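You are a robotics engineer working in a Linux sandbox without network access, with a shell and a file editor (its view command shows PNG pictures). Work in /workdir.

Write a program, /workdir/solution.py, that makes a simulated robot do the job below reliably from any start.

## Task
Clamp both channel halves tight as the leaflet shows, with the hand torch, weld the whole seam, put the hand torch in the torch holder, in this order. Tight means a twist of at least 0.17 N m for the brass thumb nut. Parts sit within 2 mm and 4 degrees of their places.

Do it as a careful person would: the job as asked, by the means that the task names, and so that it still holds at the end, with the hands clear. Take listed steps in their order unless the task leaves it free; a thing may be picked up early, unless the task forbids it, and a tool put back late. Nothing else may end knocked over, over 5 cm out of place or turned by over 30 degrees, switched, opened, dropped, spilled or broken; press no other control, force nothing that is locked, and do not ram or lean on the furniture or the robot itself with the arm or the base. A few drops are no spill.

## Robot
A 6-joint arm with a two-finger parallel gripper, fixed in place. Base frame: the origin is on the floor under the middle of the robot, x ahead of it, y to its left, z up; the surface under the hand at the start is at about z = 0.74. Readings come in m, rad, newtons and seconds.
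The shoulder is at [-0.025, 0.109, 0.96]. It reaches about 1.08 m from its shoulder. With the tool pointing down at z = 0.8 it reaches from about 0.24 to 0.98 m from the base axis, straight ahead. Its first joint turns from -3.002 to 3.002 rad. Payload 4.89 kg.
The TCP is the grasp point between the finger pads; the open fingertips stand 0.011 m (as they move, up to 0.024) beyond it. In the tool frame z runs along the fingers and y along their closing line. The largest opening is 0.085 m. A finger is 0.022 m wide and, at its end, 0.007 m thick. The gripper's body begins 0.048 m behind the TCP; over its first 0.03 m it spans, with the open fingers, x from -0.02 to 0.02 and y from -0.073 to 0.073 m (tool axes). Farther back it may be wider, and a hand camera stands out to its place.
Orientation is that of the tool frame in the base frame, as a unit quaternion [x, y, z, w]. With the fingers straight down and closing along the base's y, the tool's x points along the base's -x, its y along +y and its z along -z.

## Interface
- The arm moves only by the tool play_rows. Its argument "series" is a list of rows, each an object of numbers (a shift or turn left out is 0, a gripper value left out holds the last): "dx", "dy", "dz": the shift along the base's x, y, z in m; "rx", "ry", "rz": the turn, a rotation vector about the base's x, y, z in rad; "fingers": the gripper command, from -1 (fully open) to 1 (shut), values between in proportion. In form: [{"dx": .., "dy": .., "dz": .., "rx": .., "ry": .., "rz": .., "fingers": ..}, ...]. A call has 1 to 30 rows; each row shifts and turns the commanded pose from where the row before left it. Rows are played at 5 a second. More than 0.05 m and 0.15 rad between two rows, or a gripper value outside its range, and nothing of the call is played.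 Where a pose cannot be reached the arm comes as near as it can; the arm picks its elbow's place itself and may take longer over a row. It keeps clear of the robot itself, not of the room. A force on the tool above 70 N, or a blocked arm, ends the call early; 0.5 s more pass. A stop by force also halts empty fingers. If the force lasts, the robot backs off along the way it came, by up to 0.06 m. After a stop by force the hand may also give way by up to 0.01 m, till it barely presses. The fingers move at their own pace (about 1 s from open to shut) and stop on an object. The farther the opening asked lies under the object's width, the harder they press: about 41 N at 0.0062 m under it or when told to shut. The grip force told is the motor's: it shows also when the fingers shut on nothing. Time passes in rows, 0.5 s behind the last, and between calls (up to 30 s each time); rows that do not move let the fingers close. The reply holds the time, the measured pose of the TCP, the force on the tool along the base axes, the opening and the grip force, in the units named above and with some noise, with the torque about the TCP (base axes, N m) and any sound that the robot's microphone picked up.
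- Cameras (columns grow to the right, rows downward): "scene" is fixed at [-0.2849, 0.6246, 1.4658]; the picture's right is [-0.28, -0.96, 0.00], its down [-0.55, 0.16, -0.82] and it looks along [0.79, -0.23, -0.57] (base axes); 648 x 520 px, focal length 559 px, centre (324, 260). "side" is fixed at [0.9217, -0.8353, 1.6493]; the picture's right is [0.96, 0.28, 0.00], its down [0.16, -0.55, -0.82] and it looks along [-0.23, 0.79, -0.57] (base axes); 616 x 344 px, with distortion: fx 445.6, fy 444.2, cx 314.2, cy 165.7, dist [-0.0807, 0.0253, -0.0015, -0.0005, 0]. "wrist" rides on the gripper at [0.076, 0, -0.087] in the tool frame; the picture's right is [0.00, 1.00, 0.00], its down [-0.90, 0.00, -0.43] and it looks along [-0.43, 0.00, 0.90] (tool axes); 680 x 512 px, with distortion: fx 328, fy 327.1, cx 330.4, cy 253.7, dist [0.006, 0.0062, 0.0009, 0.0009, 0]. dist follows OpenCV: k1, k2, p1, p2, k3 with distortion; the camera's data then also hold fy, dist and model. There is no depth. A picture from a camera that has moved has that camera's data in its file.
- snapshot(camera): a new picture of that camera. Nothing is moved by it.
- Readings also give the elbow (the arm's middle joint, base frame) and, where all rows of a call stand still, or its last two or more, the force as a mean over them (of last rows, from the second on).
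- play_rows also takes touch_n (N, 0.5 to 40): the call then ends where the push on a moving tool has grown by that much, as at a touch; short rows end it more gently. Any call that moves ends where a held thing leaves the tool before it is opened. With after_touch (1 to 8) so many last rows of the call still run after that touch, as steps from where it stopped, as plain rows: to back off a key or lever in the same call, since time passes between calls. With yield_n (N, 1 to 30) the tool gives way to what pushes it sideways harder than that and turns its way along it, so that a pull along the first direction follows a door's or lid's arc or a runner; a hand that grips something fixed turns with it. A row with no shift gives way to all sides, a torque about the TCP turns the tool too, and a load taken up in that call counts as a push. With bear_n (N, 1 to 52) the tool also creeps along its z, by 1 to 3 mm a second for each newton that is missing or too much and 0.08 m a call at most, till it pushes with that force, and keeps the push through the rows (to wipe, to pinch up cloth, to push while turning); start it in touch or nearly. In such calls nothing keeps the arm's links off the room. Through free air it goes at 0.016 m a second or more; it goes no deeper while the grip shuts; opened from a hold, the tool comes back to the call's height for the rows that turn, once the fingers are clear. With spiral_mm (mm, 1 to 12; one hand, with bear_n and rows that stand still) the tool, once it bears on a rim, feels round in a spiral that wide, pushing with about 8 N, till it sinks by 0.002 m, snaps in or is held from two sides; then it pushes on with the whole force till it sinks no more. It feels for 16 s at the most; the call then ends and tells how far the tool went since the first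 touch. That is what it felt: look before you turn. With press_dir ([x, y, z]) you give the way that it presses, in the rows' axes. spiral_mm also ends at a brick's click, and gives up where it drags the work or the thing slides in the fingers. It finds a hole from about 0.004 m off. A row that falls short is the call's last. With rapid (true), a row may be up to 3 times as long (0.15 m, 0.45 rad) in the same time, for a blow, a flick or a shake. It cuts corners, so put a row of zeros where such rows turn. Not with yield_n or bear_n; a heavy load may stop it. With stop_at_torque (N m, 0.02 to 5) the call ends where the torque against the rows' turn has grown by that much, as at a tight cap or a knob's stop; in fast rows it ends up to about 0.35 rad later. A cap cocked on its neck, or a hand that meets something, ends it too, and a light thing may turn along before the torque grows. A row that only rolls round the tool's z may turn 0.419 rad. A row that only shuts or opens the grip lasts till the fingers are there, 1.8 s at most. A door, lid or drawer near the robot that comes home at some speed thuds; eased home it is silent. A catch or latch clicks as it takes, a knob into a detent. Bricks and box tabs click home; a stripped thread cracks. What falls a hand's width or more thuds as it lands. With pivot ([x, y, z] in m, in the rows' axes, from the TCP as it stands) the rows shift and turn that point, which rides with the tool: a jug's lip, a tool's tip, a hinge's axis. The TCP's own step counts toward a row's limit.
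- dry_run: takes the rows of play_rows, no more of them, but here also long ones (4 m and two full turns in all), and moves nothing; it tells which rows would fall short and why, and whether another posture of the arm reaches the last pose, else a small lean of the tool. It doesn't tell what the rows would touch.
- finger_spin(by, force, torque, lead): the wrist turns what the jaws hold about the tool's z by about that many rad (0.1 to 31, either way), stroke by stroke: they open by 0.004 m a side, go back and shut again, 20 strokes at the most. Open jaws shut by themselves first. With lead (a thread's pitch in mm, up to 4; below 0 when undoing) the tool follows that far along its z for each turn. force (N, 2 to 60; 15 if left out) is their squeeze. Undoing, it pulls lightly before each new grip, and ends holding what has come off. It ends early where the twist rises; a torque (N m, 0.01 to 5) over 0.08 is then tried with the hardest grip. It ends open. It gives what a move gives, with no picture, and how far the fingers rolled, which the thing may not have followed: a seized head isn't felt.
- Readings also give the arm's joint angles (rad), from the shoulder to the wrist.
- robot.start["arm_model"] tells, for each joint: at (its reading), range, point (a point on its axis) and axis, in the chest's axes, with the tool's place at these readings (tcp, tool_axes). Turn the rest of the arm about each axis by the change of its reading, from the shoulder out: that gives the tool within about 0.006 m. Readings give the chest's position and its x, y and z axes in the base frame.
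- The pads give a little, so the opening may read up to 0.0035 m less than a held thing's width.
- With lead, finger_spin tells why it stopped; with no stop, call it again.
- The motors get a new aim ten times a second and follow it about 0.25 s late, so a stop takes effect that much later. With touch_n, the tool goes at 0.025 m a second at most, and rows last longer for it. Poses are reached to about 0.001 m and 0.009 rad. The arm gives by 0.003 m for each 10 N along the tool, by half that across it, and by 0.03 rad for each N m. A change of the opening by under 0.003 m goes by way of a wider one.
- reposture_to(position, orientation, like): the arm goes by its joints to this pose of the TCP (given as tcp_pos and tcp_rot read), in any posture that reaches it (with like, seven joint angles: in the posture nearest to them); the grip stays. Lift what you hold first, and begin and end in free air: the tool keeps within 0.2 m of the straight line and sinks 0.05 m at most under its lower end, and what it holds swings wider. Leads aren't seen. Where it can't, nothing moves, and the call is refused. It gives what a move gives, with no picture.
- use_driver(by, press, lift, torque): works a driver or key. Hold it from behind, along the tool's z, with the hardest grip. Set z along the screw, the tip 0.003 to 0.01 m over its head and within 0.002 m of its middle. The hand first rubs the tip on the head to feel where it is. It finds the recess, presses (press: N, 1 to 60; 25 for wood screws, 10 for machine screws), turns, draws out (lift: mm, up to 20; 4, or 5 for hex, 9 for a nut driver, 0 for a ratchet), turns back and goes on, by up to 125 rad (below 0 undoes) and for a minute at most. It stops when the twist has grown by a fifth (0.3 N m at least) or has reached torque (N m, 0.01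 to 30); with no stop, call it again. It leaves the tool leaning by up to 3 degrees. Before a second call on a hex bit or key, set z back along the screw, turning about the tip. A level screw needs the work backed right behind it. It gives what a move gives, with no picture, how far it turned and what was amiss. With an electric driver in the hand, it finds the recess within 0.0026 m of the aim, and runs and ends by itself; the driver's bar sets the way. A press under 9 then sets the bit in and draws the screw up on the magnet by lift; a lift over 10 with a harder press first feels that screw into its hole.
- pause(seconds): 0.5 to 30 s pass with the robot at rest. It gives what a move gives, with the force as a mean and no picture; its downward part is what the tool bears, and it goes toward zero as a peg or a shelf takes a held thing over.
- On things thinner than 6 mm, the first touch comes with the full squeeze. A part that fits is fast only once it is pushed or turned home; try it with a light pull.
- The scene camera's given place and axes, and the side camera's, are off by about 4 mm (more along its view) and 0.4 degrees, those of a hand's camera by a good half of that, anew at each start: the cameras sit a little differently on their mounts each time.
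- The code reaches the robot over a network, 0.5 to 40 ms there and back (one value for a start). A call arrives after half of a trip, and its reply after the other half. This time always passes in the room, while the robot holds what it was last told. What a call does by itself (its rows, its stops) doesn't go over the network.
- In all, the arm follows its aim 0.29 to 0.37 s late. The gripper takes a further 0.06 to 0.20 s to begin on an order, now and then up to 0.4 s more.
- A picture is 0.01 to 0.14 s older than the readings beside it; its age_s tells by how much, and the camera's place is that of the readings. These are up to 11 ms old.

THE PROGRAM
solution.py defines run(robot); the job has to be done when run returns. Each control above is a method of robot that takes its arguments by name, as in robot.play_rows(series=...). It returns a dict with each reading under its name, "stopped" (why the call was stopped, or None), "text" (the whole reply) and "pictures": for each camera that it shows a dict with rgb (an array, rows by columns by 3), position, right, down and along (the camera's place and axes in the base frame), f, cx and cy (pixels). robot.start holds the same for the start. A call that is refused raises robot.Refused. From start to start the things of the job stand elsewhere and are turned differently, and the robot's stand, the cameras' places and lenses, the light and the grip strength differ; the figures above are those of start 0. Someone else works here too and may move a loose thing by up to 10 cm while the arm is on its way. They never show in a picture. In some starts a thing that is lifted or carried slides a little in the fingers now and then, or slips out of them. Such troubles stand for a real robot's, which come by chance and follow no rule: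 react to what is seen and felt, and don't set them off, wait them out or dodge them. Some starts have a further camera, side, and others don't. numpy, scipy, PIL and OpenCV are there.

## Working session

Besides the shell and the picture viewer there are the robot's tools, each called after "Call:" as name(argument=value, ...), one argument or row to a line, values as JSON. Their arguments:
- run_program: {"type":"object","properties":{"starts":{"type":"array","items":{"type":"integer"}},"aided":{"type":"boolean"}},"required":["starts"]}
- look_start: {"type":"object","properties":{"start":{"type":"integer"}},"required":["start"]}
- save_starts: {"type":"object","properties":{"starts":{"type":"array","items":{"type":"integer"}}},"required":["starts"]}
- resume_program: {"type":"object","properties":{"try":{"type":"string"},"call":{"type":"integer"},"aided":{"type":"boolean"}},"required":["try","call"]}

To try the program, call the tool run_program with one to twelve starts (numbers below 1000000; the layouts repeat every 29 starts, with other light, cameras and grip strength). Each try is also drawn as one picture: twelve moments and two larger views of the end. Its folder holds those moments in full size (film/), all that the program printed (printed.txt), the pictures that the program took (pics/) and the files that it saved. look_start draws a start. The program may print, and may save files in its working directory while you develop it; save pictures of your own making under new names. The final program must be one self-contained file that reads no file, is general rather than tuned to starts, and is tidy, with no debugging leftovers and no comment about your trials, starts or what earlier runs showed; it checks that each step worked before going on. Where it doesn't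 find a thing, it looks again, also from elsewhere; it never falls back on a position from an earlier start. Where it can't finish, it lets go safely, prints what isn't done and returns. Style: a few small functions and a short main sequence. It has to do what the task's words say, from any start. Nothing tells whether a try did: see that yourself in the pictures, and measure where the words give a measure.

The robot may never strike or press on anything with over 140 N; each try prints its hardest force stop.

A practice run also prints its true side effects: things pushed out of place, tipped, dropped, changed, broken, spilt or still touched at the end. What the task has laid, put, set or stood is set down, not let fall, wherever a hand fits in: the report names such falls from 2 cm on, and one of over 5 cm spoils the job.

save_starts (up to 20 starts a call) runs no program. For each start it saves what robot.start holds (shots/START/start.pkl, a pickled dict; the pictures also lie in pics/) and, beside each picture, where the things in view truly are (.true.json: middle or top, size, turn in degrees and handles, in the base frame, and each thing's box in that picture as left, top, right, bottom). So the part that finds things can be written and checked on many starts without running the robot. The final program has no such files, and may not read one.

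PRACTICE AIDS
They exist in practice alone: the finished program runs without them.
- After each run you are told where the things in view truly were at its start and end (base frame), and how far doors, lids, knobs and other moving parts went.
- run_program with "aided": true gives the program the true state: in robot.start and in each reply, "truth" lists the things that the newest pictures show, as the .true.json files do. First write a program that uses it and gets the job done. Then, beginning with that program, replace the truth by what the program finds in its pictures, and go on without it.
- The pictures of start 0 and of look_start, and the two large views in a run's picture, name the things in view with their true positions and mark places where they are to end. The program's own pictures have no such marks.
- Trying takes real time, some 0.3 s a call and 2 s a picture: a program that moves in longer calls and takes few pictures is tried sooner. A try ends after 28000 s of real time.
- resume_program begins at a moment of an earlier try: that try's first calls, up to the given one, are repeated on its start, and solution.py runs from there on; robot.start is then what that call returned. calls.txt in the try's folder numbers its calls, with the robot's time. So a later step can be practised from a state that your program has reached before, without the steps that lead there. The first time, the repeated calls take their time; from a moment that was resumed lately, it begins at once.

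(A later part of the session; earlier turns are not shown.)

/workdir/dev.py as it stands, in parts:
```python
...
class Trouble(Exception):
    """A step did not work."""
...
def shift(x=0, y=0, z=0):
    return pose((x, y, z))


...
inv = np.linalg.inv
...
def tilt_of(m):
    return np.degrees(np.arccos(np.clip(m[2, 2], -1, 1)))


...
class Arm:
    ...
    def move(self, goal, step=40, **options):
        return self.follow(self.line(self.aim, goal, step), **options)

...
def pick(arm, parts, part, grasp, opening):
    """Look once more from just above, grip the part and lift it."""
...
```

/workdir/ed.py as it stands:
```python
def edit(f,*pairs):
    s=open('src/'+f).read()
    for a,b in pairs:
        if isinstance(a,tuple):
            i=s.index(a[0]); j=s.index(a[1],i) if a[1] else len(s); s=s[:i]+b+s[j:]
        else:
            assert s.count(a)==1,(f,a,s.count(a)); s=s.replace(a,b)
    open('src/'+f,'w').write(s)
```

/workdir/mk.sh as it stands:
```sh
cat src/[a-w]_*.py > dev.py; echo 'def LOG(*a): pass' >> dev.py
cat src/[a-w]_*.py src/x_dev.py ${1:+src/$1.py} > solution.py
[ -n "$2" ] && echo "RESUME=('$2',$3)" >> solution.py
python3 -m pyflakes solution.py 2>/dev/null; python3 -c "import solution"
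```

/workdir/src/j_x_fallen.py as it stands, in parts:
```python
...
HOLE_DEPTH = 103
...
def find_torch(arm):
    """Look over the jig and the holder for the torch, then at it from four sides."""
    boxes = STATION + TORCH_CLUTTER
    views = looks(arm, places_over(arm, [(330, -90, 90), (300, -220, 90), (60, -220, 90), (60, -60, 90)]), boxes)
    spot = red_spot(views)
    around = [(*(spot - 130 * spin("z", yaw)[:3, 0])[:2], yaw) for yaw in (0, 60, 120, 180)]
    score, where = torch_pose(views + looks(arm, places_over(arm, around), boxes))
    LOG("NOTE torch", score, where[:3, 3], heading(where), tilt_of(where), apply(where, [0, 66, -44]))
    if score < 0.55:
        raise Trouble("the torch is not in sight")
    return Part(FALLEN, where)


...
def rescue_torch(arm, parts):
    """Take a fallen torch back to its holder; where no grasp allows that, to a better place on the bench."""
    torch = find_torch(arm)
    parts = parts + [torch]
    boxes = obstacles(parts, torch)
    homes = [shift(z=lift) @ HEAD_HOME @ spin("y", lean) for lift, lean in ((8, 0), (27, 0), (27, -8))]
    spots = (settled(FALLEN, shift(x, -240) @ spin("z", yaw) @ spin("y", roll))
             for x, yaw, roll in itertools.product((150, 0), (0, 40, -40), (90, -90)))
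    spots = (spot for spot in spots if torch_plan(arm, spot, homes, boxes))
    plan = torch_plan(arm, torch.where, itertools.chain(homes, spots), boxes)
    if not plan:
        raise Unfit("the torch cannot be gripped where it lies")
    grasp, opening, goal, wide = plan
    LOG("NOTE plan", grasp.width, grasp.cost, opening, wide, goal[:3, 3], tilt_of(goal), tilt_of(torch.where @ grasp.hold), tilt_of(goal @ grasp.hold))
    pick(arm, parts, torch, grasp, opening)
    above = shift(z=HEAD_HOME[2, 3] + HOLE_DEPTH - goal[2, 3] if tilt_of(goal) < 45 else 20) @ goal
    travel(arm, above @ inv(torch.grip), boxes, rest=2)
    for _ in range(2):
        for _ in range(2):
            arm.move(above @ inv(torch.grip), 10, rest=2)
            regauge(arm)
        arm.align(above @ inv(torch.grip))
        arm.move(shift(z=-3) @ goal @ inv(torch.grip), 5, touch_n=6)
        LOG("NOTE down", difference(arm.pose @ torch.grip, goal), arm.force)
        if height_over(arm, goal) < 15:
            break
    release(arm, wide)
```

```bash
cd /workdir && cat src/k_main.py src/f_grasp.py; cat src/x_dev.py; cat lg.sh; ls runs | tail
```

```text
# ---------------------------------------------------------------- the job

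def part_in(parts, place):
    return next((part for part in parts if part.place is place), None)


def screw_on(arm, parts, place):
    """Start a nut on its stud, unless a mishap has left one there, and run it down."""
    for nut in parts:
        if nut.shape is NUT and norm(nut.at - place.where[:3, 3] - (0, 0, 4)) < 6 and not nut.is_stuck:
            if norm(nut.at[:2] - place.where[:2, 3]) < 2 and tilt_of(nut.where) < 10:
                nut.place, nut.where = place, shift(*place.where[:2, 3], nut.at[2])
    if not part_in(parts, place):
        start_nut(arm, parts, place)
    run_down(arm, parts, part_in(parts, place))


def clamp(arm, parts, first, second):
    """Tighten a bar's two nuts in turn; the last round shows that both hold."""
    for place in (second, first, second):
        tighten(arm, parts, part_in(parts, place))


def free_hand(arm, parts):
    """After a mishap: set down whatever the fingers still hold, however they hold it, and draw back."""
    part = arm.held
    if part in parts and arm.opening > EMPTY and not arm.move(shift(z=25) @ arm.aim, 5, touch_n=9):
        part.where, part.grasp = arm.pose @ part.grip, Grasp(inv(part.grip), arm.opening + 0.5, 0)
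        with contextlib.suppress(Trouble):
            return set_down(arm, parts, *free_pose(arm, part, part.grasp, obstacles(parts, part)))
    if arm.held and arm.opening > EMPTY:
        arm.move(shift(z=-arm.aim[2, 3]) @ arm.aim, 5, touch_n=5)
    parts[:], arm.held = [other for other in parts if other is not part], None
    arm.fingers(min(arm.opening + 9, 85))
    arm.move(arm.aim @ shift(z=-45), 10)


def holds_torch(arm):
    return arm.held and arm.held.shape is TORCH and is_held(arm)


def persist(arm, parts, step, *places):
    """Do a step; after a mishap free the hand, see where everything is and try again."""
    for tries_left in range(11, -1, -1):
        try:
            return step(arm, parts, *places)
        except Trouble as trouble:
            LOG("TROUBLE", trouble)
            if not tries_left or isinstance(trouble, Unfit):
                raise
        if not holds_torch(arm):
            spot = arm.pose[:3, 3]
            free_hand(arm, parts)
            if not all(part_in(parts, place) for place in PLACES):
                survey(arm, parts, around=spot)


def let_go(arm, parts):
    """Leave things safe when the job cannot be finished."""
    with contextlib.suppress(Trouble, arm.robot.Refused):
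        if holds_torch(arm):
            return_torch(arm, parts)
    with contextlib.suppress(arm.robot.Refused):
        free_hand(arm, parts)


def steps():
    """The job's steps in their order: a name, a function and the places that it concerns."""
    for place in PLACES[:7]:
        yield f"seat a {place.shape.name}", install, place
    for first, second in (PLACES[7:9], PLACES[9:]):
        yield "screw on a thumb nut", screw_on, first
        yield "screw on a thumb nut", screw_on, second
        yield "tighten a pair of thumb nuts", clamp, first, second
    yield "weld the seam", weld
    yield "put the torch in its holder", return_torch


def run(robot):
    robot = Spy(robot)  # DEV
    arm, parts, left = Arm(robot), [], list(steps())
    try:
        if RESUME: arm, parts, left = resume(robot, left)  # DEV
        else: survey(arm, parts, find_jig(arm))  # DEV
        while left:
            checkpoint(arm, parts, left)  # DEV
            persist(arm, parts, *left[0][1:])
            left.pop(0)
        arm.move(shift(z=60) @ arm.aim)
    except (Trouble, robot.Refused) as trouble:
        let_go(arm, parts)
        print(f"Stopped: {trouble}. Not done: {'; '.join(step[0] for step in left)}.")
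    finally: dump(arm)  # DEV


# ---------------------------------------------------------------- choosing a grasp

class Grasp:
    """A way to hold a shape: the tool's pose in the shape's frame and the width between the pads.

    The hand may come in askew, as "reach" tells; the closing pads then rock the part square.
    """

    def __init__(self, hold, width, cost, roll=0):
        pads = shift(z=tip_reach(width) - 6)
        self.hold, self.width, self.cost = hold, width, cost + 4 * abs(roll)
        self.reach = hold @ pads @ spin("x", roll) @ inv(pads)


def pinches(frames, width, depths, offsets, pitches, cost=0, rolls=(0,)):
    """Grasps that close along each frame's y. The first depth and offset are the ones liked best."""
    return [Grasp(frame @ spin("z", flip) @ spin("y", pitch) @ DOWN @ shift(offset, 0, depth - tip_reach(width)),
                  width, cost + 3 * abs(depth - depths[0]) + abs(offset - offsets[0]), roll)
            for frame, flip, depth, offset, pitch, roll in itertools.product(
                frames, (0, 180), depths, offsets, pitches, rolls)]


def across_corners(width, height):
    """Rough grasps on a bar that lies rolled, as when it is wedged in the groove."""
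    return [grasp for roll in np.radians((20, -20, 35, -35, 50, -50, 65, -65)) for grasp in pinches(
        [pose(turn=(roll, 0, 0))], round(width * np.cos(roll) + height * abs(np.sin(roll))), (5, 2), (0, 30), (0,), 31)]


PITCHES = (0, 12, -12, 24, -24, 36, -36)
ROLLS = (0, 10, -10, 20, -20)
ALL_ROUND = range(-180, 180, 9)
SIDES = [spin("x", 90), spin("x", -90)]
KNURL = [shift(z=3) @ spin("z", a) for a in range(0, 180, 15)]
ENDS = [spin("z", a) @ spin("x", 90) for a in range(0, 360, 15)]
GRASPS = {
    COPPER: (pinches([np.eye(4)], 20, (3,), (6, 0, 30, 50), PITCHES)
             + pinches(SIDES, 10, (-2, -4), (0, 30), PITCHES) + across_corners(20, 10)),
    BAR: (pinches([np.eye(4)], 22, (3.5, 0), (14, 0, 35, 55), PITCHES)
          + pinches(SIDES, 12, (-2, -4), (0, 30), PITCHES) + across_corners(22, 12)),
    HALF: (pinches([shift(0, 27.5 - SHEET / 2, 16)], SHEET, (14, 9), (0, 18, -18, 40, -40), PITCHES)
           + pinches([shift(0, -27.5, SHEET / 2 - 16) @ spin("x", 90)], SHEET, (14,), (0, 18, -18), PITCHES)),
    STOP: (pinches([np.eye(4), spin("x", 180)], 14, (5, 1.5, -2), (0, 8, -8, 16, -16), PITCHES)
           + pinches([shift(x) for x in (0, 12, -12, 22, -22)], 14, (5,), (0,), PITCHES + (48, -48), 31, ROLLS)
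           + pinches(SIDES, 15, (4.5, 1, -2), (0, 3, -3), PITCHES)
           + pinches([spin("z", 90)], 60, (5, 1.5, -2), (0, 4, -4, 8, -8), ALL_ROUND, 25)),
    NUT: (pinches(KNURL, 22, (5, 2), (0, 4, -4), ALL_ROUND)
          + pinches(KNURL, 22, (0,), (0, 4, -4), [a for a in ALL_ROUND if abs(wrap(a, 180)) < 55], 15)
          + pinches(ENDS, 18, (5, 1, -2, -4), (0, 4, -4, 7, -7), (0,), 20)),
}


def clearance(arm, tool, opening, boxes, backs):
    """The least gap around the hand as it comes in to this pose along its fingers."""
    gap = 1e3
    for back in backs:
        gap = min(gap, room_at(arm, tool @ shift(z=-back), hand_points(opening, 6), boxes))
        if gap < 0.5:
            break
    return gap


def best_opening(arm, shape, where, hold, width, boxes):
    """The gap that the hand has around a part held like this, and the opening that leaves the most."""
    tool = where @ hold
    shut = clearance(arm, tool, width, boxes + [BENCH], [0])
    if shut < 0.5:
        return shut, width
    around = boxes + moved(where, shape.solids) + moved(shift(z=-3), [BENCH])
    return max((min(clearance(arm, tool, opening, around, (0, 15, 35, HOVER)), 3 * shut), opening)
               for opening in np.minimum(width + np.array([5, 9, 16]), 85))


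HOVER = 60


def is_handy(shape, tool):
    return tilt_of(tool) > (118 if shape is FALLEN else 128) and abs(tool[2, 1]) < 0.6


def options(arm, shape, where, boxes, price):
    """The grasps that the hand can take on a part, with their openings: the better ones first."""
    queue = []
    for grasp in GRASPS[shape]:
        tool = where @ grasp.reach
        if is_handy(shape, tool) and price(grasp) is not None:
            yaw, lean = yaw_and_lean(tool)
            awkward = 15 * norm(lean) + 40 * abs(tool[2, 1]) + abs(wrap(yaw - arm.bearing(where[:3, 3]))) / 40
            heapq.heappush(queue, (grasp.cost + price(grasp) + awkward, len(queue), grasp, None))
    while queue:
        cost, index, grasp, opening = heapq.heappop(queue)
        if opening is not None:
            yield grasp, opening
            continue
        gap, opening = best_opening(arm, shape, where, grasp.reach, grasp.width, boxes)
        if gap > 0.8:
            heapq.heappush(queue, (cost + 15 * max(0, 3.5 - gap), index, grasp, opening))


def if_square(grasp):
    """The price of a grasp for fitting a part: only those from straight above will do."""
    return 0 if tilt_of(grasp.hold) > 179 and grasp.cost <= 30 else None


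def lie(shape, where):
    """How a part comes to lie (0 upright, 1 on its side, 2 upside down) and by how many degrees it misses that."""
    way, slope = round(tilt_of(where) / 90), 0 if shape.is_round else 57 * abs(where[2, 0])
    return way, max(abs(tilt_of(where) - 90 * way), slope if slope < 7 else 90)


@functools.lru_cache(None)
def landing(shape, grasp):
    """The most upright way to set a part down from this grasp: its price and pose on the bare bench.

    A long part that stands on its narrow side is set down leaning, so that it tips on to its broad one.
    """
    hand, choices = hand_points(grasp.width, 16), []
    leans = [("y", a, 13 if shape.is_round else 7) for a in range(-51, 52, 3)]
    for axis, degrees, allowed in leans + [("x", a, 45) for a in (0, 47, -47) if shape.footprint[0] > 100]:
        where = spin(axis, degrees) @ DOWN @ inv(grasp.hold)
        way, miss = lie(shape, where)
        where[:3, 3] = 0, 0, -(shape.points @ where[2, :3]).min()
        heights = apply(where @ grasp.hold, hand)[:, 2] - np.where(hand[:, 2] < -40, 5, 1.2)
        if miss < allowed and heights.min() > 0:
            choices.append((100 * way + 2 * miss + 0.2 * abs(degrees), len(choices), where))
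    price, _, where = min(choices, default=(None, 0, None))
    return price, where


def rough_options(arm, shape, where, boxes):
    """The grasps that will do to move a part: first those that set it down the most upright."""
    return options(arm, shape, where, boxes, lambda grasp: landing(shape, grasp)[0])


def pusher(arm, part, boxes, level, angle, steps):
    """A pose of the shut fingers, with their tips at this level, from which they can push a part along."""
    way, side = spin("z", angle)[:3, :2].T
    struck = np.array([p for p in apply(part.where, part.shape.points) if p[2] > level])
    rear = struck.mean(0) + way * ((struck - struck.mean(0)) @ way).min()
    for (turn, back), aside in itertools.product(((0, 14), (180, 14), (90, 12), (-90, 12)), (0, 5, -5)):
        tool = hand_pose((*(rear - back * way + aside * side)[:2], level + tip_reach(0)), angle + turn)
        if (clearance(arm, tool, 0, boxes + part.boxes + [BENCH], (0, 15, 35, HOVER)) > 0.8
                and all(clearance(arm, shift(*step) @ tool, 0, boxes, [0]) > 0.8 for step in steps)):
            return tool
    return None


def push_plan(arm, part, boxes):
    """The first and last pose of a push that brings a hemmed-in part to where it can be gripped."""
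    points = apply(part.where, part.shape.points)
    least = min(distance(points + (0, 0, 2), boxes).min(), 0) - 0.5
    for depth, length, angle in itertools.product((9, 6, 3.5, 1.7), (20, 40), range(0, 360, 15)):
        steps = np.outer(range(0, length + 1, 5), spin("z", angle)[:3, 0])
        if all(distance(points + step + (0, 0, 2), boxes).min() > least for step in steps):
            tool = pusher(arm, part, boxes, points[:, 2].max() - depth, angle, steps)
            if tool is not None and any(rough_options(arm, part.shape, shift(*steps[-1]) @ part.where, boxes)):
                return tool, shift(*steps[-1] + steps[1]) @ tool
    raise Unreachable(f"the {part.shape.name} cannot be reached")


SPOTS = [np.array([x, y, 0]) for x in range(-360, 441, 40) for y in range(-300, -120, 30)]


def free_pose(arm, part, grasp, boxes):
    """A pose on the bench to set the part down in, from which it can be taken on; and the opening for it."""
    shape, (price, landed) = part.shape, landing(part.shape, grasp)
    if price is None:
        raise Unreachable(f"the {shape.name} cannot be set down from this grasp")
    hub = apply(inv(arm.frame), arm.root)
    gaps = distance(np.array(SPOTS), boxes)
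    costs = [norm(s - part.at) + 6 * max(0, 110 - gap) + 2 * max(0, abs(norm((s - hub)[:2]) - 580) - 110)
             for s, gap in zip(SPOTS, gaps)]
    now = yaw_and_lean(part.where @ grasp.hold)[0]

    def onward(next_grasp):
        if price < 100:
            return if_square(next_grasp)
        then = landing(shape, next_grasp)[0]
        return then if then is not None and then // 100 < price // 100 else None

    poses = (shift(*SPOTS[i]) @ spin("z", now + turn) @ landed
             for i in np.argsort(costs)[:25] for turn in (0, 45, -45, 90, -90, 135, -135, 180))
    fits = ((where, *best_opening(arm, shape, where, grasp.hold, grasp.width, boxes))
            for where in poses if distance(apply(where, shape.points), boxes).min() > 22)
    for where, _, opening in itertools.islice((f for f in fits if f[1] > 2.2), 24):
        if next(options(arm, shape, at_rest(shape, where), boxes, onward), None):
            return where, opening
    raise Unreachable(f"no free place for the {shape.name}")


def at_rest(shape, where):
    """The pose into which a part rocks when it is let go."""
    axis = np.cross(where[:3, 2], (0, 0, 1))
    rock = np.radians(tilt_of(where) - 90 * lie(shape, where)[0]) * axis / (norm(axis) + 1e-9)
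    return settled(shape, nudged(where, np.r_[0, 0, 0, np.degrees(rock)]))


import pickle,os,time
np.set_printoptions(precision=2,suppress=True,linewidth=200)
TIMES=[]; VIEWS=[]; TAG=['']; CALLS=[0]; FULL=[]
def LOG(*a):
    s=' '.join(f'{x:.2f}' if isinstance(x,(float,np.floating)) else str(x) for x in a)
    FULL.append(f'[{CALLS[0]}] '+s)
    if s.startswith('TROUBLE'): print(FULL[-1][:150])
class Spy:
    def __init__(s,r): s._r=r; s.start=r.start; s.Refused=r.Refused
    def __getattr__(s,n):
        f=getattr(s._r,n)
        def g(**k):
            t0=time.time(); r=f(**k); CALLS[0]+=1; TIMES.append((CALLS[0],n,round(time.time()-t0,2),r.get('clock')))
            if n!='snapshot':
                extra=[l for l in r['text'].split('\n') if not l.startswith(('joints allow','clock','tcp_','contact_force','moment','gripper_w','grasp_f','joint an','elbow','chest','mean force'))]
                o={a:b for a,b in k.items() if a!='series'}
                if ('bear_n' in o) or (r['stopped'] and 'stop_at_torque' not in o) or extra: LOG('  >',n,o,'t',r.get('clock'),'F',r['contact_force'],'M',r['moment'],'w',r['gripper_width'],'|',' / '.join(extra)[:420])
            return r
        return g
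def _look(self):
    rep=self.robot.snapshot(camera="wrist"); pic=rep["pictures"]["wrist"]
    d={k:v for k,v in pic.items() if k!='rgb'}; d['png']=cv2.imencode('.png',pic['rgb'])[1]
    VIEWS.append(dict(pic=d,tool=self.frame@self.pose,opening=self.opening,truth=rep.get('truth'),tag=(CALLS[0],TAG[0])))
    v=View(pic,self.frame@self.pose,self.lens,self.opening).place(self.frame,self.mount); v.gain=v.gain*self.tint; return v
Arm.look=_look
STATES={}; T0=time.time()
RESUME=None
def resume(robot,left):
    arm,parts=restore(robot,*RESUME); n=pickle.load(open(f'/workdir/runs/{RESUME[0]}/states.pkl','rb'))[RESUME[1]]['left']
    return arm,parts,left[-n:]
def checkpoint(arm,parts,left):
    name=left if isinstance(left,str) else left[0][0]; TAG[0]=name
    STATES[CALLS[0]]=dict(left=len(left),torch=(arm.held.grip,arm.held.offsets) if arm.held and arm.held.shape is TORCH else None,arm={k:v for k,v in arm.__dict__.items() if k not in('robot','reply','held')},parts=[(p.shape.name,dict({k:v for k,v in p.__dict__.items() if k not in('shape','views','grasp')},views=[],place=PLACES.index(p.place) if p.place else None,gi=GRASPS[p.shape].index(p.grasp) if p.grasp in GRASPS[p.shape] else None)) for p in parts],held=parts.index(arm.held) if arm.held in parts else None)
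    LOG('== checkpoint',name,'cpu',time.process_time(),'wall',time.time()-T0,'sim',arm.reply.get('clock'))
def restore(robot,run,call):
    st=pickle.load(open(f'/workdir/runs/{run}/states.pkl','rb'))[call]; CALLS[0]=call
    arm=Arm.__new__(Arm); arm.tint=1; arm.__dict__.update(st['arm']); arm.robot=robot; arm.reply=robot.start
    parts=[]
    for n,dd in st['parts']:
        p=Part([k for k in KINDS if k.name==n][0],dd['where']); p.__dict__.update(dd); parts.append(p)
        if dd.get('place') is not None: p.place=PLACES[dd['place']]
        if dd.get('gi') is not None: p.grasp=GRASPS[p.shape][dd['gi']]
    arm.held=None if st['held'] is None else parts[st['held']]
    if st.get('torch') is not None: arm.held=Part(TORCH,TORCH_HOME); arm.held.grip,arm.held.offsets=st['torch']; arm.held.grasp=TORCH_GRASP
    return arm,parts
def dump(arm):
    pickle.dump(dict(log=VIEWS,frame=arm.frame,mount=arm.mount,lens=arm.lens),open('log.pkl','wb'))
    pickle.dump(TIMES,open('times.pkl','wb')); pickle.dump(STATES,open('states.pkl','wb')); open('full.txt','w').write('\n'.join(FULL)+'\n')
# sh lg.sh run from to [pattern-to-drop]
grep -v "align\|still there\|stroke\|stop_at_torque\|nut gap\|torch in hand${4:+\|$4}" runs/$1*/full.txt | sed 's/; the commanded pose.*//; s/the tool went since the first touch/went/; s/stopped in row/row/; s/it sank and bears again, or is held from two sides/sank/; s/the force on the tool changed by as much as was asked/touch/; s/play_rows //; s/  */ /g' | cut -c1-200 | awk -F'[][]' -v a=${2:-0} -v b=${3:-9999} '$2>=a && $2<=b'
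031_start73
031_start75
031_start77
031_start79
031_start99
032_start73
033_start73
034_start73
035_start73
036_start73
```

```bash
cd /workdir && sh lg.sh 036_start73 0 9999 | grep -v "> {\|align" | head -150; ls runs/036_start73 runs/036_start73/film; cat show.py; cat src/e_parts.py | sed -n 1,90p
```

```text
[457] torch home [-0.22 -0.21 0. 0. 0. -0.07] 0.97
[462] at grasp [ 0.65 -0.65 1.15 0.37 -0.12 0.02] [-0.14 0.28 0.4 ]
[463] gripped 36.10 [-0.11 -0.18 0.24]
[464] offsets [ 1.72 -4.32 1.5 -0.96 -1.44]
[465] NOTE truth [345.27 -0.08 89.79] 0
[470] NOTE dropped 0.45
[471] NOTE truth [224.33 -27.47 45.75] 75
[473] torch home [-0.27 -1.41 0. 0. -0. 0.07] 0.00
[489] NOTE torch 0.71 [154.46 -61.69 38.09] -75.14 74.77 [225.76 -27.45 44.06]
[489] NOTE plan 50 9 66 66 [345. -64.8 159.5] 0.00 151.58 130.00
[493] at grasp [ 0.83 -0.96 1.85 0.08 0.1 -0.12] [ 0.14 -0.57 0.3 ]
[494] gripped 50.20 [-0.16 0.02 -0.02]
[495] lifted 50.20 [-0.57 -0.99 -4.2 ] 34.10
[498] NOTE in hand 0.72 [ 0.13 -0.65 -0.28 -0.36 0.35 -0.01]
[500] NOTE in hand 0.74 [-2.4 0.54 3.86 1.96 3.9 0.9 ]
[502] NOTE down [ 0.48 -0.47 -2.26 -0.04 0.07 0.24] [-0.14 -0.14 -5.8 ]
[506] torch home [-0.02 -0.29 0. 0. 0. 1.82] 0.00
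[522] NOTE torch 0.59 [328.63 -58.85 142.23] -9.25 18.26 [353.14 2.88 98.85]
[522] NOTE plan 36 0 52 52 [345. -64.8 140.5] 0.00 161.74 180.00
[528] at grasp [-0.04 0.35 -0.13 -0.13 0.13 -0.08] [-0.36 -0.92 0.7 ]
[529] gripped 35.80 [0.1 0.17 0.08]
[530] lifted 35.80 [ 0.14 -0.56 -5.5 ] 35.30
[533] NOTE in hand 0.68 [-0.78 -0.11 1.34 -0.7 1.85 0.43]
[535] NOTE in hand 0.69 [-0.04 0.23 0. 0.09 0.02 -0.78]
[537] NOTE down [ 0.59 -0.57 -1.97 0.14 0.09 -0.15] [-0.28 -0.42 -4.2 ]
[541] torch home [ 0.32 5.44 0. 0. 0. 12.81] 0.31
[557] NOTE torch 0.49 [340.11 -67.82 131.44] -4.50 11.20 [353.53 -6.91 82.43]
[557] TROUBLE the torch is not in sight
[561] torch home [-1.08 5.34 0. 0. 0. 14.56] 0.34
[577] NOTE torch 0.57 [340.24 -65.84 134.38] -4.31 12.14 [354.59 -1.59 90.13]
[577] NOTE plan 36 0 52 52 [345. -64.8 140.5] 0.00 167.86 180.00
[584] at grasp [ 0.47 0.52 0.15 0.16 -0.25 0.28] [ 0.49 -0.21 -0.5 ]
[585] gripped 35.70 [-0.88 -0.14 0.26]
[586] lifted 35.70 [ 0.14 -0.42 -5.5 ] 34.40
[587] TROUBLE row 4: the force on the tool passed its limit at 70 N (the readings are from after the stop)
[592] torch home [ 0.35 0.03 0. 0. -0. -0.22] 0.97
[595] at grasp [ 0.19 -0.18 0.45 -0.17 0.15 -0.09] [0.43 0.99 1.2 ]
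[596] gripped 36.20 [-0.23 -0.04 0.22]
[597] offsets [-0.78 -6.01 1.26 -0.98 -1.72]
[598] NOTE truth [346.68 1.33 89.8 ] 0
[603] NOTE dropped 0.20
[604] NOTE truth [224.96 -80.5 37.74] 90
[606] torch home [ 0.01 -1.18 0. 0. 0. 0.3 ] 0.00
[622] NOTE torch 0.74 [ 166.25 -129.96 22.91] -108.86 90.73 [225.76 -79.69 37.87]
[622] NOTE plan 50 9 66 66 [345. -64.8 159.5] 0.00 137.67 130.00
[628] at grasp [-1.11 -0.21 -0.15 0.12 -0.27 -0.04] [-0.42 -0.14 1. ]
[629] gripped 49.80 [-0.05 -0.04 0.16]
[630] lifted 49.80 [-0.78 0.36 -4. ] 34.80
[633] NOTE in hand 0.72 [ 0.28 -0.89 -0.18 -0.55 -1.84 0.24]
[635] NOTE in hand 0.72 [ 0.21 -0.09 -0.39 -0.19 -0.13 -0.07]
[638] NOTE down [ 0.52 -0.46 -2.97 0.1 -0.06 -0.04] [-0.28 -0.28 -4.9 ]
[642] torch home [-0.17 -1.18 -0. -0. -0. -0.6 ] 0.00
[658] NOTE torch 0.60 [324.61 -60.97 143.69] -9.69 20.17 [351.12 -0.15 100.22]
[658] NOTE plan 36 0 52 52 [345. -64.8 140.5] 0.00 159.83 180.00
[664] at grasp [ 0.31 -0.02 -0.36 -0.09 -0.03 0.04] [ 0.49 -0.35 0. ]
[665] gripped 35.90 [-0.23 -0.04 0.25]
[666] lifted 35.90 [-0.14 0. -4.5 ] 35.00
[669] NOTE in hand 0.67 [-2.7 -0.04 2.56 -0.37 1. 0.25]
[671] NOTE in hand 0.68 [ 0.27 0.11 -0.06 0.07 -0.35 -0.31]
[673] NOTE down [ 0.21 -0.78 -3.07 -0.15 0.15 -0.06] [-0.07 -0.07 -4.8 ]
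[677] torch home [-0.01 -1.71 0. 0. 0. -0.47] 0.97
[682] at grasp [ 1.19 -0.42 0.35 -0.2 -0.21 0.1 ] [0.14 0.14 0.4 ]
[683] gripped 35.90 [-0.38 -0.3 0.16]
[684] offsets [ 2.33 -3.14 1.25 -1.43 0.53]
[685] NOTE truth [346.68 -0.08 89.8 ] 0
[690] NOTE dropped 0.70
[691] NOTE truth [131.03 5.19 70.73] 90
[693] torch home [ 0.67 0.38 -0. -0. 0. 1.57] 0.00
[709] NOTE torch 0.74 [55.37 -4.35 52.18] -143.08 91.20 [132.12 5.34 69.7 ]
[709] NOTE plan 32 10 48 48 [ 150. -240. 17.] 90.00 165.38 180.00
[715] at grasp [ 0.52 -0.25 1.42 0.13 0.32 0.11] [-0.78 0.5 0.1 ]
[716] gripped 32.10 [-0.04 -0.02 -0.06]
[717] lifted 32.10 [ 0. 1.42 -4.6 ] 34.70
[720] NOTE in hand 0.62 [-0.08 -0.49 3.75 -0.04 -7.58 -0.28]
[722] NOTE in hand 0.65 [ 0.02 -0.18 0.61 0.66 0.01 0.03]
[727] NOTE down [ 1.16 1.49 3.32 -0.12 -0.18 0.08] [-0.21 -0.07 -3.3 ]
[731] torch home [ 0.19 0.72 -0. -0. 0. 0.19] 0.00
[747] NOTE torch 0.74 [ 150.61 -238.22 17.75] -111.98 90.71 [ 194.31 -172.07 20.29]
[747] NOTE plan 50 12 66 66 [345. -64.8 159.5] 0.00 129.27 140.00
[752] TROUBLE the fingers met something by the torch
[756] torch home [ 0.21 1.34 -0. -0. 0. 0.29] 0.00
[772] NOTE torch 0.72 [ 150.49 -238.36 17.73] -95.96 90.16 [ 194.07 -172.11 19.55]
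[772] NOTE plan 50 9 66 66 [345. -64.8 159.5] 0.00 149.81 120.00
[778] at grasp [ 0.68 -0.01 -0.17 0.06 -0.22 -0.43] [-0.14 0.85 0. ]
[779] gripped 50.20 [-0.16 0.04 0.05]
[780] lifted 50.20 [ 0.43 1.13 -4.4 ] 34.30
[783] NOTE in hand 0.53 [-1.27 0.15 1.34 -0.11 -0.59 0.47]
[785] NOTE in hand 0.51 [-1.28 0.17 1.3 -0.14 -0.81 0.45]
[787] NOTE down [-0.79 0.47 -3.1 0.19 -0.05 -0.03] [ 0.64 0.07 -5.4 ]
[791] torch home [ 0.17 0.28 -0. -0. -0. -2.28] 0.00
[807] NOTE torch 0.58 [333.12 -60.55 141.15] -7.00 17.12 [354.25 2.52 97.93]
[807] NOTE plan 36 0 52 52 [345. -64.8 140.5] 0.00 162.88 180.00
[813] at grasp [-0.77 0.31 -0.8 -0.04 -0.11 0.03] [ 0.85 0.42 -0.7 ]
[814] gripped 36.00 [0.42 0.26 0.36]
[815] lifted 36.00 [ 0. 0. -5.1] 34.50
[816] TROUBLE row 3: the force on the tool passed its limit at 70 N (the readings are from after the stop)
[821] torch home [ 0.69 0.45 -0. 0. -0. -3.76] 0.00
[837] NOTE torch 0.56 [330.2 -61.36 144.1 ] -6.19 14.02 [347.95 2.93 101.15]
[837] NOTE plan 36 0 52 52 [345. -64.8 140.5] 0.00 165.98 180.00
[842] at grasp [-0.35 0.16 0.32 -0.22 -0.03 0.05] [0.35 0.64 0.4 ]
[843] gripped 35.90 [ 1.37 -0.12 0.12]
[844] lifted 35.90 [ 0.64 0.21 -5. ] 34.60
[847] NOTE in hand 0.67 [ 0.12 -0.46 2.56 0.35 1.3 1.69]
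[849] NOTE in hand 0.69 [ 0.01 0. 0. -0.02 0.01 -0.04]
[854] NOTE down [-1.32 1.58 -3.88 0.45 -0.19 -0.28] [-0.07 0.35 -3.2 ]
[858] torch home [-0.18 -0.49 0. 0. 0. 1.72] 0.73
[861] at grasp [-0.75 0.41 0.75 0.14 -0.06 -0.14] [-1.06 -0.21 0.5 ]
[862] gripped 36.10 [ 0.28 -0.15 0.24]
[863] offsets [ 0. -0. 0. -0. 0.]
[864] NOTE truth [341.74 3.46 93.79] 2
[871] NOTE dropped 1.00
[872] NOTE truth [87.18 2.42 68.72] 90
[874] torch home [ 0.49 -0.24 -0. -0. 0. 1.95] 0.00
[890] NOTE torch 0.77 [10.13 0.82 51.97] -147.69 90.60 [88.02 1.77 66.94]
[890] NOTE plan 50 12 59 66 [345. -64.8 159.5] 0.00 128.25 140.00
[897] TROUBLE the fingers met something by the torch
[901] torch home [ 0.3 0.95 -0. -0. 0. 0.51] 0.00
[917] NOTE torch 0.75 [11.58 -1.93 51.78] -150.88 91.40 [89.6 0.9 65.82]
[917] NOTE plan 50 15 59 66 [345. -64.8 159.5] 0.00 122.83 145.00
[924] at grasp [-0.77 -0.26 0.01 0.13 -0.01 -0.19] [-0.21 -0.21 -0.8 ]
[925] gripped 50.30 [-0.04 -0.15 0.11]
[926] lifted 50.30 [ 0.64 -0.21 -4.3 ] 34.60
[929] NOTE in hand 0.72 [-0.19 -1.09 0.52 -0.83 -0.39 0.61]
[931] NOTE in hand 0.72 [ 0.22 -0.13 -0.35 -0.25 -0.07 -0.21]
[934] NOTE down [ 0.64 0.24 -3.74 -0.06 0.13 0.17] [ 0. 0. -5.5]
[938] torch home [ 0.08 2.09 0. 0. 0. -0.28] 0.97
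[941] at grasp [1.72 0.45 0.25 0.05 0.03 0.11] [-0.64 -0.49 0.6 ]
[942] gripped 35.90 [-1.16 -0.41 0.5 ]
[943] offsets [ 0.63 -2.96 1.4 -1.29 0.49]
[952] touch [82.59 0.06 17.72] [-0.49 -0.49 -3. ]
[953] pass [-83.96 -0.25 17.7 ] [ 1.55 -0.85 2.1 ]
[956] bare []
[967] torch down [-1.08 -0.29 -0.26 -0.02 0.12 -0.01] [ 0.78 -0.21 -3.1 ]
[970] torch home [-0.79 -0.09 0. 0. 0. 0.2 ] 0.97
runs/036_start73:
calls.txt
film
film.png
full.txt
log.pkl
pics
printed.txt
solution.py
states.pkl
times.pkl

runs/036_start73/film:
00_1054s.png
01_1078s.png
02_1216s.png
03_1295s.png
04_1379s.png
05_1461s.png
06_1571s.png
07_1664s.png
08_1847s.png
09_1957s.png
10_2008s.png
11_2228s.png
import sys,glob,pickle,cv2,numpy as np
run=glob.glob(f'runs/{sys.argv[1]}*')[0]; d=pickle.load(open(run+'/log.pkl','rb')); want=[int(a) for a in sys.argv[3:]]
ims=[]
for L in d['log']:
    if L['tag'][0] in want:
        im=cv2.imdecode(L['pic']['png'],1)[:,:,::-1].copy(); cv2.putText(im,str(L['tag']),(4,20),0,0.7,(0,255,255),2); ims.append(im)
cols=int(sys.argv[2])
while len(ims)%cols: ims.append(0*ims[0])
M=np.vstack([np.hstack(ims[i:i+cols]) for i in range(0,len(ims),cols)]); k=min(1,1400/M.shape[1])
cv2.imwrite('v/a.png',cv2.resize(M,None,fx=k,fy=k,interpolation=cv2.INTER_AREA))
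print([L['tag'][0] for L in d['log']])


# ---------------------------------------------------------------- the loose parts

SHEET = 3.0
ALONG_X = spin("z", 90) @ spin("x", 90)
L_PROFILE = [(-27.5, -16), (27.5, -16), (27.5, 16), (27.5 - SHEET, 16), (27.5 - SHEET, SHEET - 16), (-27.5, SHEET - 16)]
COPPER = Shape("copper backing bar", [prism(oblong(100, 10), -5, 5)], [box(-100, 100, -10, 10, -5, 5)],
               is_copper, 1, (200, 20, 16), [np.eye(4), spin("x", 90)], steepest=0.7)
BAR = Shape("hold-down bar", [prism(oblong(120, 11), -6, 6)]
            + [prism(circle(4.5, x), -6, 6, rims_only=True) for x in (STUD_X, -STUD_X)],
            [box(-120, 120, -11, 11, -6, 6)], is_blue, 2, (240, 22, 12), [np.eye(4), spin("x", 90)])
STOP = Shape("side stop", [prism(oblong(30, 7), -7.5, 7.5, 1.5)]
             + [prism(circle(3.7, x), -15.5, -8.5, 0.8, coloured=False) for x in (HOLE_X, -HOLE_X)],
             [box(-30, 30, -7, 7, -7.5, 7.5), box(17, 23, -3, 3, -15.5, -7.5), box(-23, -17, -3, 3, -15.5, -7.5)],
             is_yellow, 2, (60, 14, 16), [spin("x", a) for a in (0, 90, -90, 180)])
HALF = Shape("channel half", [prism(L_PROFILE, -85, 85, where=ALONG_X)],
             [box(-85, 85, -27.5, 27.5, -16, SHEET - 16), box(-85, 85, 27.5 - SHEET, 27.5, -16, 16)],
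             is_steel, 2, (170, 55, 3), [spin("z", a) @ spin("x", b) for a in (0, 180) for b in (0, -90)])
NUT = Shape("thumb nut", [prism(circle(10.6, count=32), -2.6, 8.6, 1.5), prism(circle(7.5, count=24), -9, -3, 1.5),
                          prism(circle(4, count=24), -9, 9, rims_only=True)],
            drum(10.6, -2.6, 8.6) + drum(7.5, -9, -2), is_yellow, 4, (21, 21, 13),
            [np.eye(4), spin("x", 180)] + [spin("z", a) @ spin("y", 90) for a in range(0, 360, 45)])
NUT_FACE = np.stack([np.c_[circle(radius, count=24), np.full(24, 8.8)] for radius in np.arange(5.5, 9.1, 0.5)], 1)
KINDS = (COPPER, BAR, HALF, STOP, NUT)


class Part:
    """A loose part: where it is, the views that show it there, and the place on the jig that it fills."""

    def __init__(self, shape, where, views=()):
        self.shape, self.where, self.views, self.place = shape, where, list(views), None
        self.grip, self.grasp, self.is_sure, self.is_stuck = None, None, False, False

    @property
    def boxes(self):
        return moved(self.where, self.shape.solids)

    @property
    def at(self):
        return self.where[:3, 3]


def boxes_of(parts, but=None):
    return [b for part in parts if part is not but for b in part.boxes]


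def obstacles(parts, but=None):
    torch_has_fallen = any(part.shape is FALLEN for part in parts)
    return (FURNITURE if torch_has_fallen else STATION) + boxes_of(parts, but)


def covered(view, boxes, grow):
    """A mask of the picture's pixels that the boxes cover."""
    mask = np.zeros(view.rgb.shape[:2], np.uint8)
    for one in boxes:
        points = skin([one], max(one[1]) / 4)
        local = apply(inv(view.pose), points)
        points = points[(local[:, 2] > 5) & (norm(local[:, :2], axis=1) < 2.5 * local[:, 2])]
        if len(points) > 2:
            cv2.fillConvexPoly(mask, cv2.convexHull(view.project(points).round().astype(np.int32)), 1)
    return cv2.dilate(mask, np.ones((2 * grow + 1, 2 * grow + 1), np.uint8)) > 0


SURE = 0.72
CELL = 2.0
GRID = np.stack(np.meshgrid(np.arange(-580, 580, CELL), np.arange(-420, 360, CELL)), -1)
SCREENS = ROOM + TORCH_AT_REST + HOLDER[1:]


def evidence(shape, views, known, height):
    """A map at this height: how much the views show the shape's colour where no known part explains it."""
    total, weight = np.zeros(GRID.shape[:2]), np.zeros(GRID.shape[:2])
    points = np.dstack([GRID, np.full(GRID.shape[:2], height)])
    for view in views:
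        usable = ~covered(view, view.hand + SCREENS, 3)
        share = shape.colour(view.rgb * view.gain) * usable * ~covered(view, boxes_of(known), 2)
        looks = sample(np.dstack([share, usable]).astype(np.float32), view.project(points))
        nearness = (300 / norm(points - view.eye, axis=2)) ** 4
        total += looks[..., 0] * nearness
        weight += looks[..., 1] * nearness
    return (total / (weight + 0.02)).astype(np.float32)


def best_spot(shape, shown, height):
    """Where the shape's footprint best fits the map: the match, and a level pose."""
    length, width, _ = shape.footprint
    _, _, stats, _ = cv2.connectedComponentsWithStats((shown > 0.4).astype(np.uint8))
    size = int(length / 2 / CELL) + 6
    cells = np.stack(np.meshgrid(*[np.arange(-size, size + 1) * CELL] * 2), -1)
```

```bash
cd /workdir && cat src/a_geom.py | sed -n 1,161p; python3 show.py 036_start73 3 457 506 514 520 541 551 642 858 677
```

```text
"""Set up the seam jig as its leaflet shows, weld the seam and put the torch back.

Lengths are in mm. Poses are 4 x 4 matrices in the jig's frame: the origin is on the bench under
the jig's middle, x runs along the seam toward the torch holder, y away from the robot, z up.
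"""
import contextlib
import functools
import heapq
import itertools

import cv2
import numpy as np
from scipy.optimize import least_squares
from scipy.spatial.transform import Rotation


class Trouble(Exception):
    """A step did not work."""


class Unreachable(Trouble):
    """The hand cannot get to a pose; nothing has moved."""


class Unfit(Trouble):
    """A step did not work, and trying it again would not help."""


# ---------------------------------------------------------------- geometry

def pose(at=(0, 0, 0), turn=(0, 0, 0)):
    m = np.eye(4)
    m[:3, :3] = Rotation.from_rotvec(np.array(turn, float)).as_matrix()
    m[:3, 3] = at
    return m


def shift(x=0, y=0, z=0):
    return pose((x, y, z))


def spin(axis, degrees):
    return pose(turn=np.radians(degrees) * np.eye(3)["xyz".index(axis)])


inv = np.linalg.inv
norm = np.linalg.norm
DOWN = spin("y", 180)


def apply(m, points):
    return np.asarray(points, float) @ m[:3, :3].T + m[:3, 3]


def turn_of(m):
    return Rotation.from_matrix(m[:3, :3]).as_rotvec()


def heading(m):
    return np.degrees(np.arctan2(m[1, 0], m[0, 0]))


def tilt_of(m):
    return np.degrees(np.arccos(np.clip(m[2, 2], -1, 1)))


def wrap(degrees, period=360):
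    return (degrees + period / 2) % period - period / 2


def box(x0, x1, y0, y1, z0, z1):
    """A box as its pose and half sizes."""
    return shift((x0 + x1) / 2, (y0 + y1) / 2, (z0 + z1) / 2), np.abs([x1 - x0, y1 - y0, z1 - z0]) / 2


def moved(m, boxes):
    return [(m @ where, half) for where, half in boxes]


def corners(boxes):
    signs = np.array(list(itertools.product((-1, 1), repeat=3)))
    return np.vstack([apply(where, signs * half) for where, half in boxes])


def skin(boxes, step):
    """Points on the boxes' faces."""
    points = []
    for where, half in boxes:
        axes = [np.linspace(-h, h, int(np.ceil(2 * h / step)) + 1) for h in half]
        grid = np.stack(np.meshgrid(*axes), -1).reshape(-1, 3)
        points.append(apply(where, grid[np.isclose(abs(grid), half).any(1)]))
    return np.vstack(points)


def distance(points, boxes):
    """Each point's distance from the nearest box, negative inside."""
    best, columns = np.full(len(points), 1e3), np.transpose(points)
    for where, half in boxes:
        out = abs(where[:3, :3].T @ (columns - where[:3, 3:])) - half[:, None]
        best = np.minimum(best, np.sqrt((np.maximum(out, 0) ** 2).sum(0)) + np.minimum(out.max(0), 0))
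    return best


def hidden(points, eye, boxes):
    """Which points a box hides from the eye."""
    blocked = np.zeros(len(points), bool)
    for where, half in boxes:
        start = (points - where[:3, 3]) @ where[:3, :3]
        way = (eye - points) @ where[:3, :3] + 1e-9
        a, b = (-half - start) / way, (half - start) / way
        enter, leave = np.minimum(a, b).max(1), np.maximum(a, b).min(1)
        blocked |= (enter < leave) & (leave > 0) & (enter < 1)
    return blocked


# ---------------------------------------------------------------- the station and the hand

BENCH_HEIGHT = 740
PLATE_TOP = 15
PLATE = box(-140, 140, -85, 85, 0, PLATE_TOP)
SIGNS = [(1, 1), (1, -1), (-1, 1), (-1, -1)]
STUD_X, STUD_Y, STUD_TOP = 105, 24, 38
HOLE_X, HOLE_Y = 20, 62.15
STOP_RACK = box(175, 275, -100, 140, 0, 12)
JIG = ([box(-140, 140, -85, 85, 0, 5)]
       + [box(20 * i, 140 * i, 10.3 * j, 85 * j, 0, PLATE_TOP) for i, j in SIGNS]
       + [box(-20, 20, 34 * j, 85 * j, 0, PLATE_TOP) for j in (1, -1)]
       + [box(100.5 * i, 140 * i, -11, 11, 0, PLATE_TOP) for i in (1, -1)])
FITTINGS = ([box(101 * i, 109 * i, 20 * j, 28 * j, 15, STUD_TOP) for i, j in SIGNS]
            + [box(86 * i, 91 * i, 41 * j, 47 * j, 15, 20) for i, j in SIGNS]
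            + [box(121 * i, 131 * i, 66 * j, 76 * j, 15, 19) for i, j in SIGNS]
            + [box(220, 230, 15, 25, 12, 16), box(340, 350, -106, -96, 6, 10), box(340, 350, -10, 0, 6, 10)])
RACKS = [STOP_RACK, box(-346, -330, 46, 134, 0, 12), box(-228, -212, 46, 134, 0, 12),
         box(-330, -228, 79, 101, 0, 5), box(-65, -50, 111, 159, 0, 12), box(50, 65, 111, 159, 0, 12),
         box(-50, 50, 124, 146, 0, 5)]
HOLDER = [box(309, 381, -109, 74, 0, 6), box(323, 367, -94, -54, 0, 106), box(326, 364, 45, 65, 0, 133)]
TORCH_AT_REST = [box(327, 363, -90, -40, 103, 163), box(330, 360, -40, 70, 128, 158),
                 box(338, 352, 70, 125, 115, 151)]
ROOM = [box(310, 580, 222, 370, 0, 190), box(-900, 900, 365, 465, 0, 900),
        (shift(-370, 160, 0) @ spin("x", -26) @ shift(0, 40, 150), np.array([222, 40, 150]))]
BENCH = box(-900, 900, -450, 400, -50, 0)
FURNITURE = JIG + FITTINGS + RACKS + HOLDER + ROOM
STATION = FURNITURE + TORCH_AT_REST
LENS = shift(75.5, 0, -87) @ spin("y", -25.5) @ spin("z", 90)


def tip_reach(opening):
    """How far the fingertips stand beyond the TCP."""
    return 11 + 57.15 * (np.sqrt(1 - (0.651 - (85 - opening) / 114.3) ** 2) - 0.759)


def finger_boxes(opening):
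    h, e = opening / 2, tip_reach(opening)
    return [b for s in (1, -1) for b in (
        box(-11, 11, s * h, s * (h + 7.5), e - 42, e),
        box(-8, 8, s * (h + 7), s * (h + 13.5), e - 45, e - 6),
        box(-20, 20, s * (h - 2), s * (h + 31), e - 70, e - 42))]


PALM = [box(-20, 20, -66, 66, -105, -58), box(-36, 36, -38, 38, -290, -68), box(-70, -35, -28, 28, -135, -70)]
CAMERA_BODY = [box(58, 105, -22, 22, -128, -78), box(35, 70, -10, 10, -138, -105)]
[457, 464, 467, 473, 475, 477, 479, 481, 483, 485, 487, 489, 491, 498, 500, 506, 508, 510, 512, 514, 516, 518, 520, 522, 524, 533, 535, 541, 543, 545, 547, 549, 551, 553, 555, 557, 561, 563, 565, 567, 569, 571, 573, 575, 577, 579, 592, 597, 600, 606, 608, 610, 612, 614, 616, 618, 620, 622, 624, 633, 635, 642, 644, 646, 648, 650, 652, 654, 656, 658, 660, 669, 671, 677, 684, 687, 693, 695, 697, 699, 701, 703, 705, 707, 709, 711, 720, 722, 731, 733, 735, 737, 739, 741, 743, 745, 747, 749, 756, 758, 760, 762, 764, 766, 768, 770, 772, 774, 783, 785, 791, 793, 795, 797, 799, 801, 803, 805, 807, 809, 821, 823, 825, 827, 829, 831, 833, 835, 837, 839, 847, 849, 858, 863, 866, 868, 874, 876, 878, 880, 882, 884, 886, 888, 890, 892, 901, 903, 905, 907, 909, 911, 913, 915, 917, 919, 929, 931, 938, 943, 945, 948, 956, 958, 961, 970]
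```

View /workdir/v/a.png

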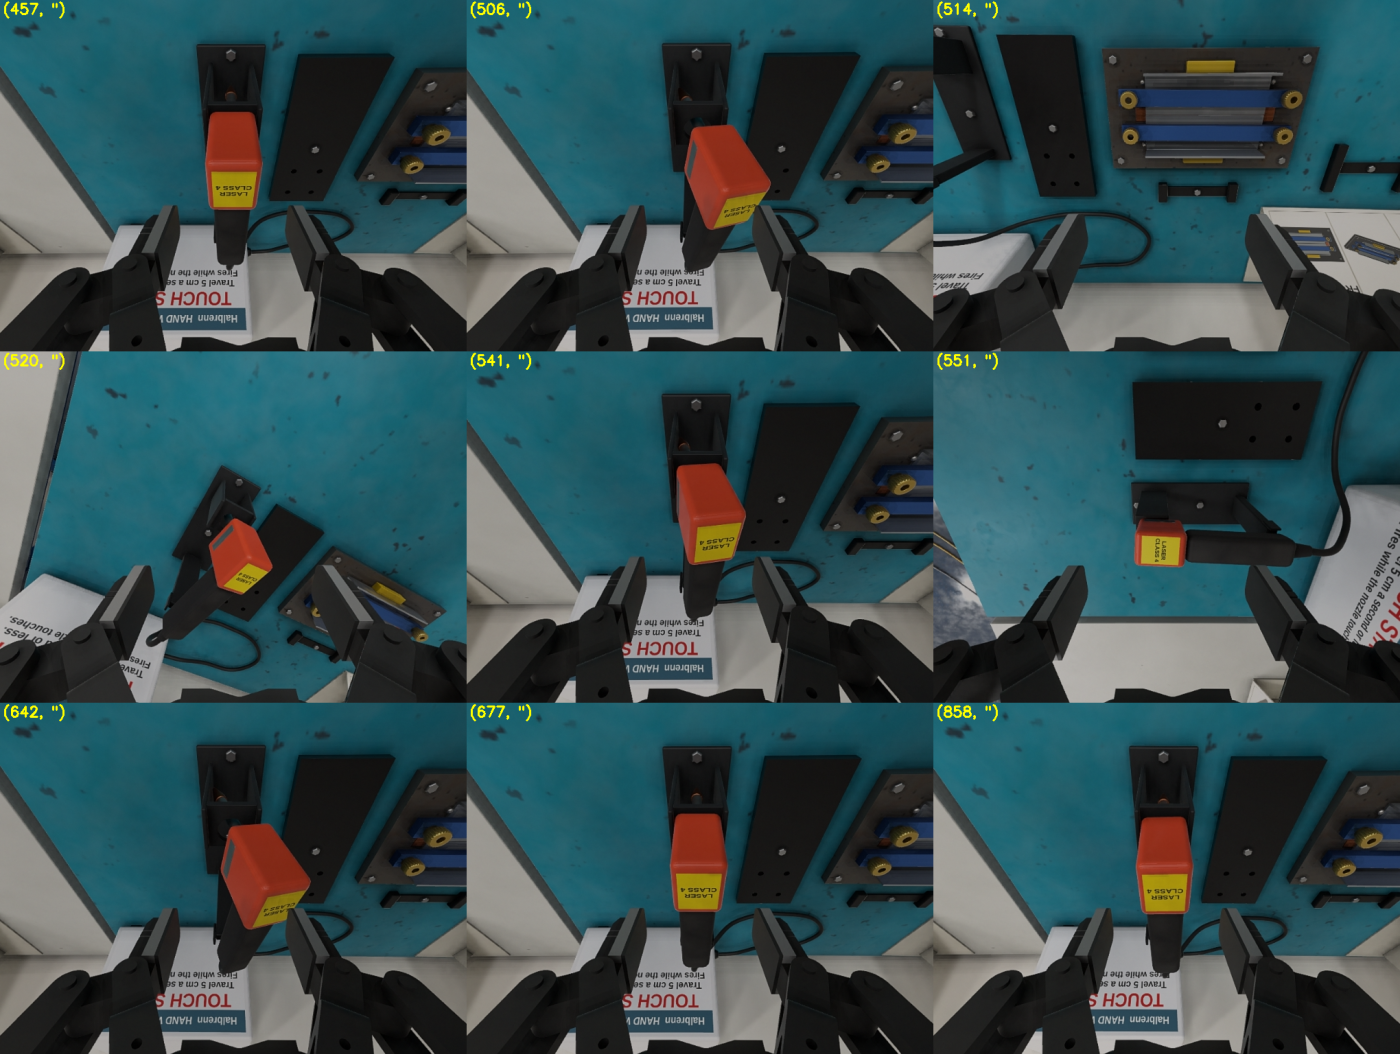

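```bash
cd /workdir && cat > /tmp/e.py <<'EOF'
from ed import edit
edit('j_x_fallen.py',
("    if score < 0.55:\n        raise Trouble(\"the torch is not in sight\")", "    if score < 0.45:\n        raise Trouble(\"the torch is not in sight\")"),
("""    pick(arm, parts, torch, grasp, opening)
    above""", """    pick(arm, parts, torch, grasp, opening)
    if tilt_of(torch.where) < 45:
        arm.move(arm.aim @ torch.grip @ shift(z=HOLE_DEPTH - 30) @ inv(torch.grip), 5, touch_n=15)
    above"""),
("arm.move(shift(z=-3) @ goal @ inv(torch.grip), 5, touch_n=6)", "arm.move(shift(z=-30) @ goal @ inv(torch.grip), 4, touch_n=5)"),
)
EOF
PYTHONPATH=. python3 /tmp/e.py && sh mk.sh y_tmp && grep -n "def height_over" -A6 src/*.py
```

```text
src/h_jig.py:21:def height_over(arm, goal):
src/h_jig.py-22-    """How far the held part is above its goal, the give of the arm aside."""
src/h_jig.py-23-    return (arm.pose @ arm.held.grip)[2, 3] - goal[2, 3]
src/h_jig.py-24-
src/h_jig.py-25-
src/h_jig.py-26-def feel_in(arm, goal, rim, search):
src/h_jig.py-27-    """Bear the held part on its place and feel round till it sinks in."""
```

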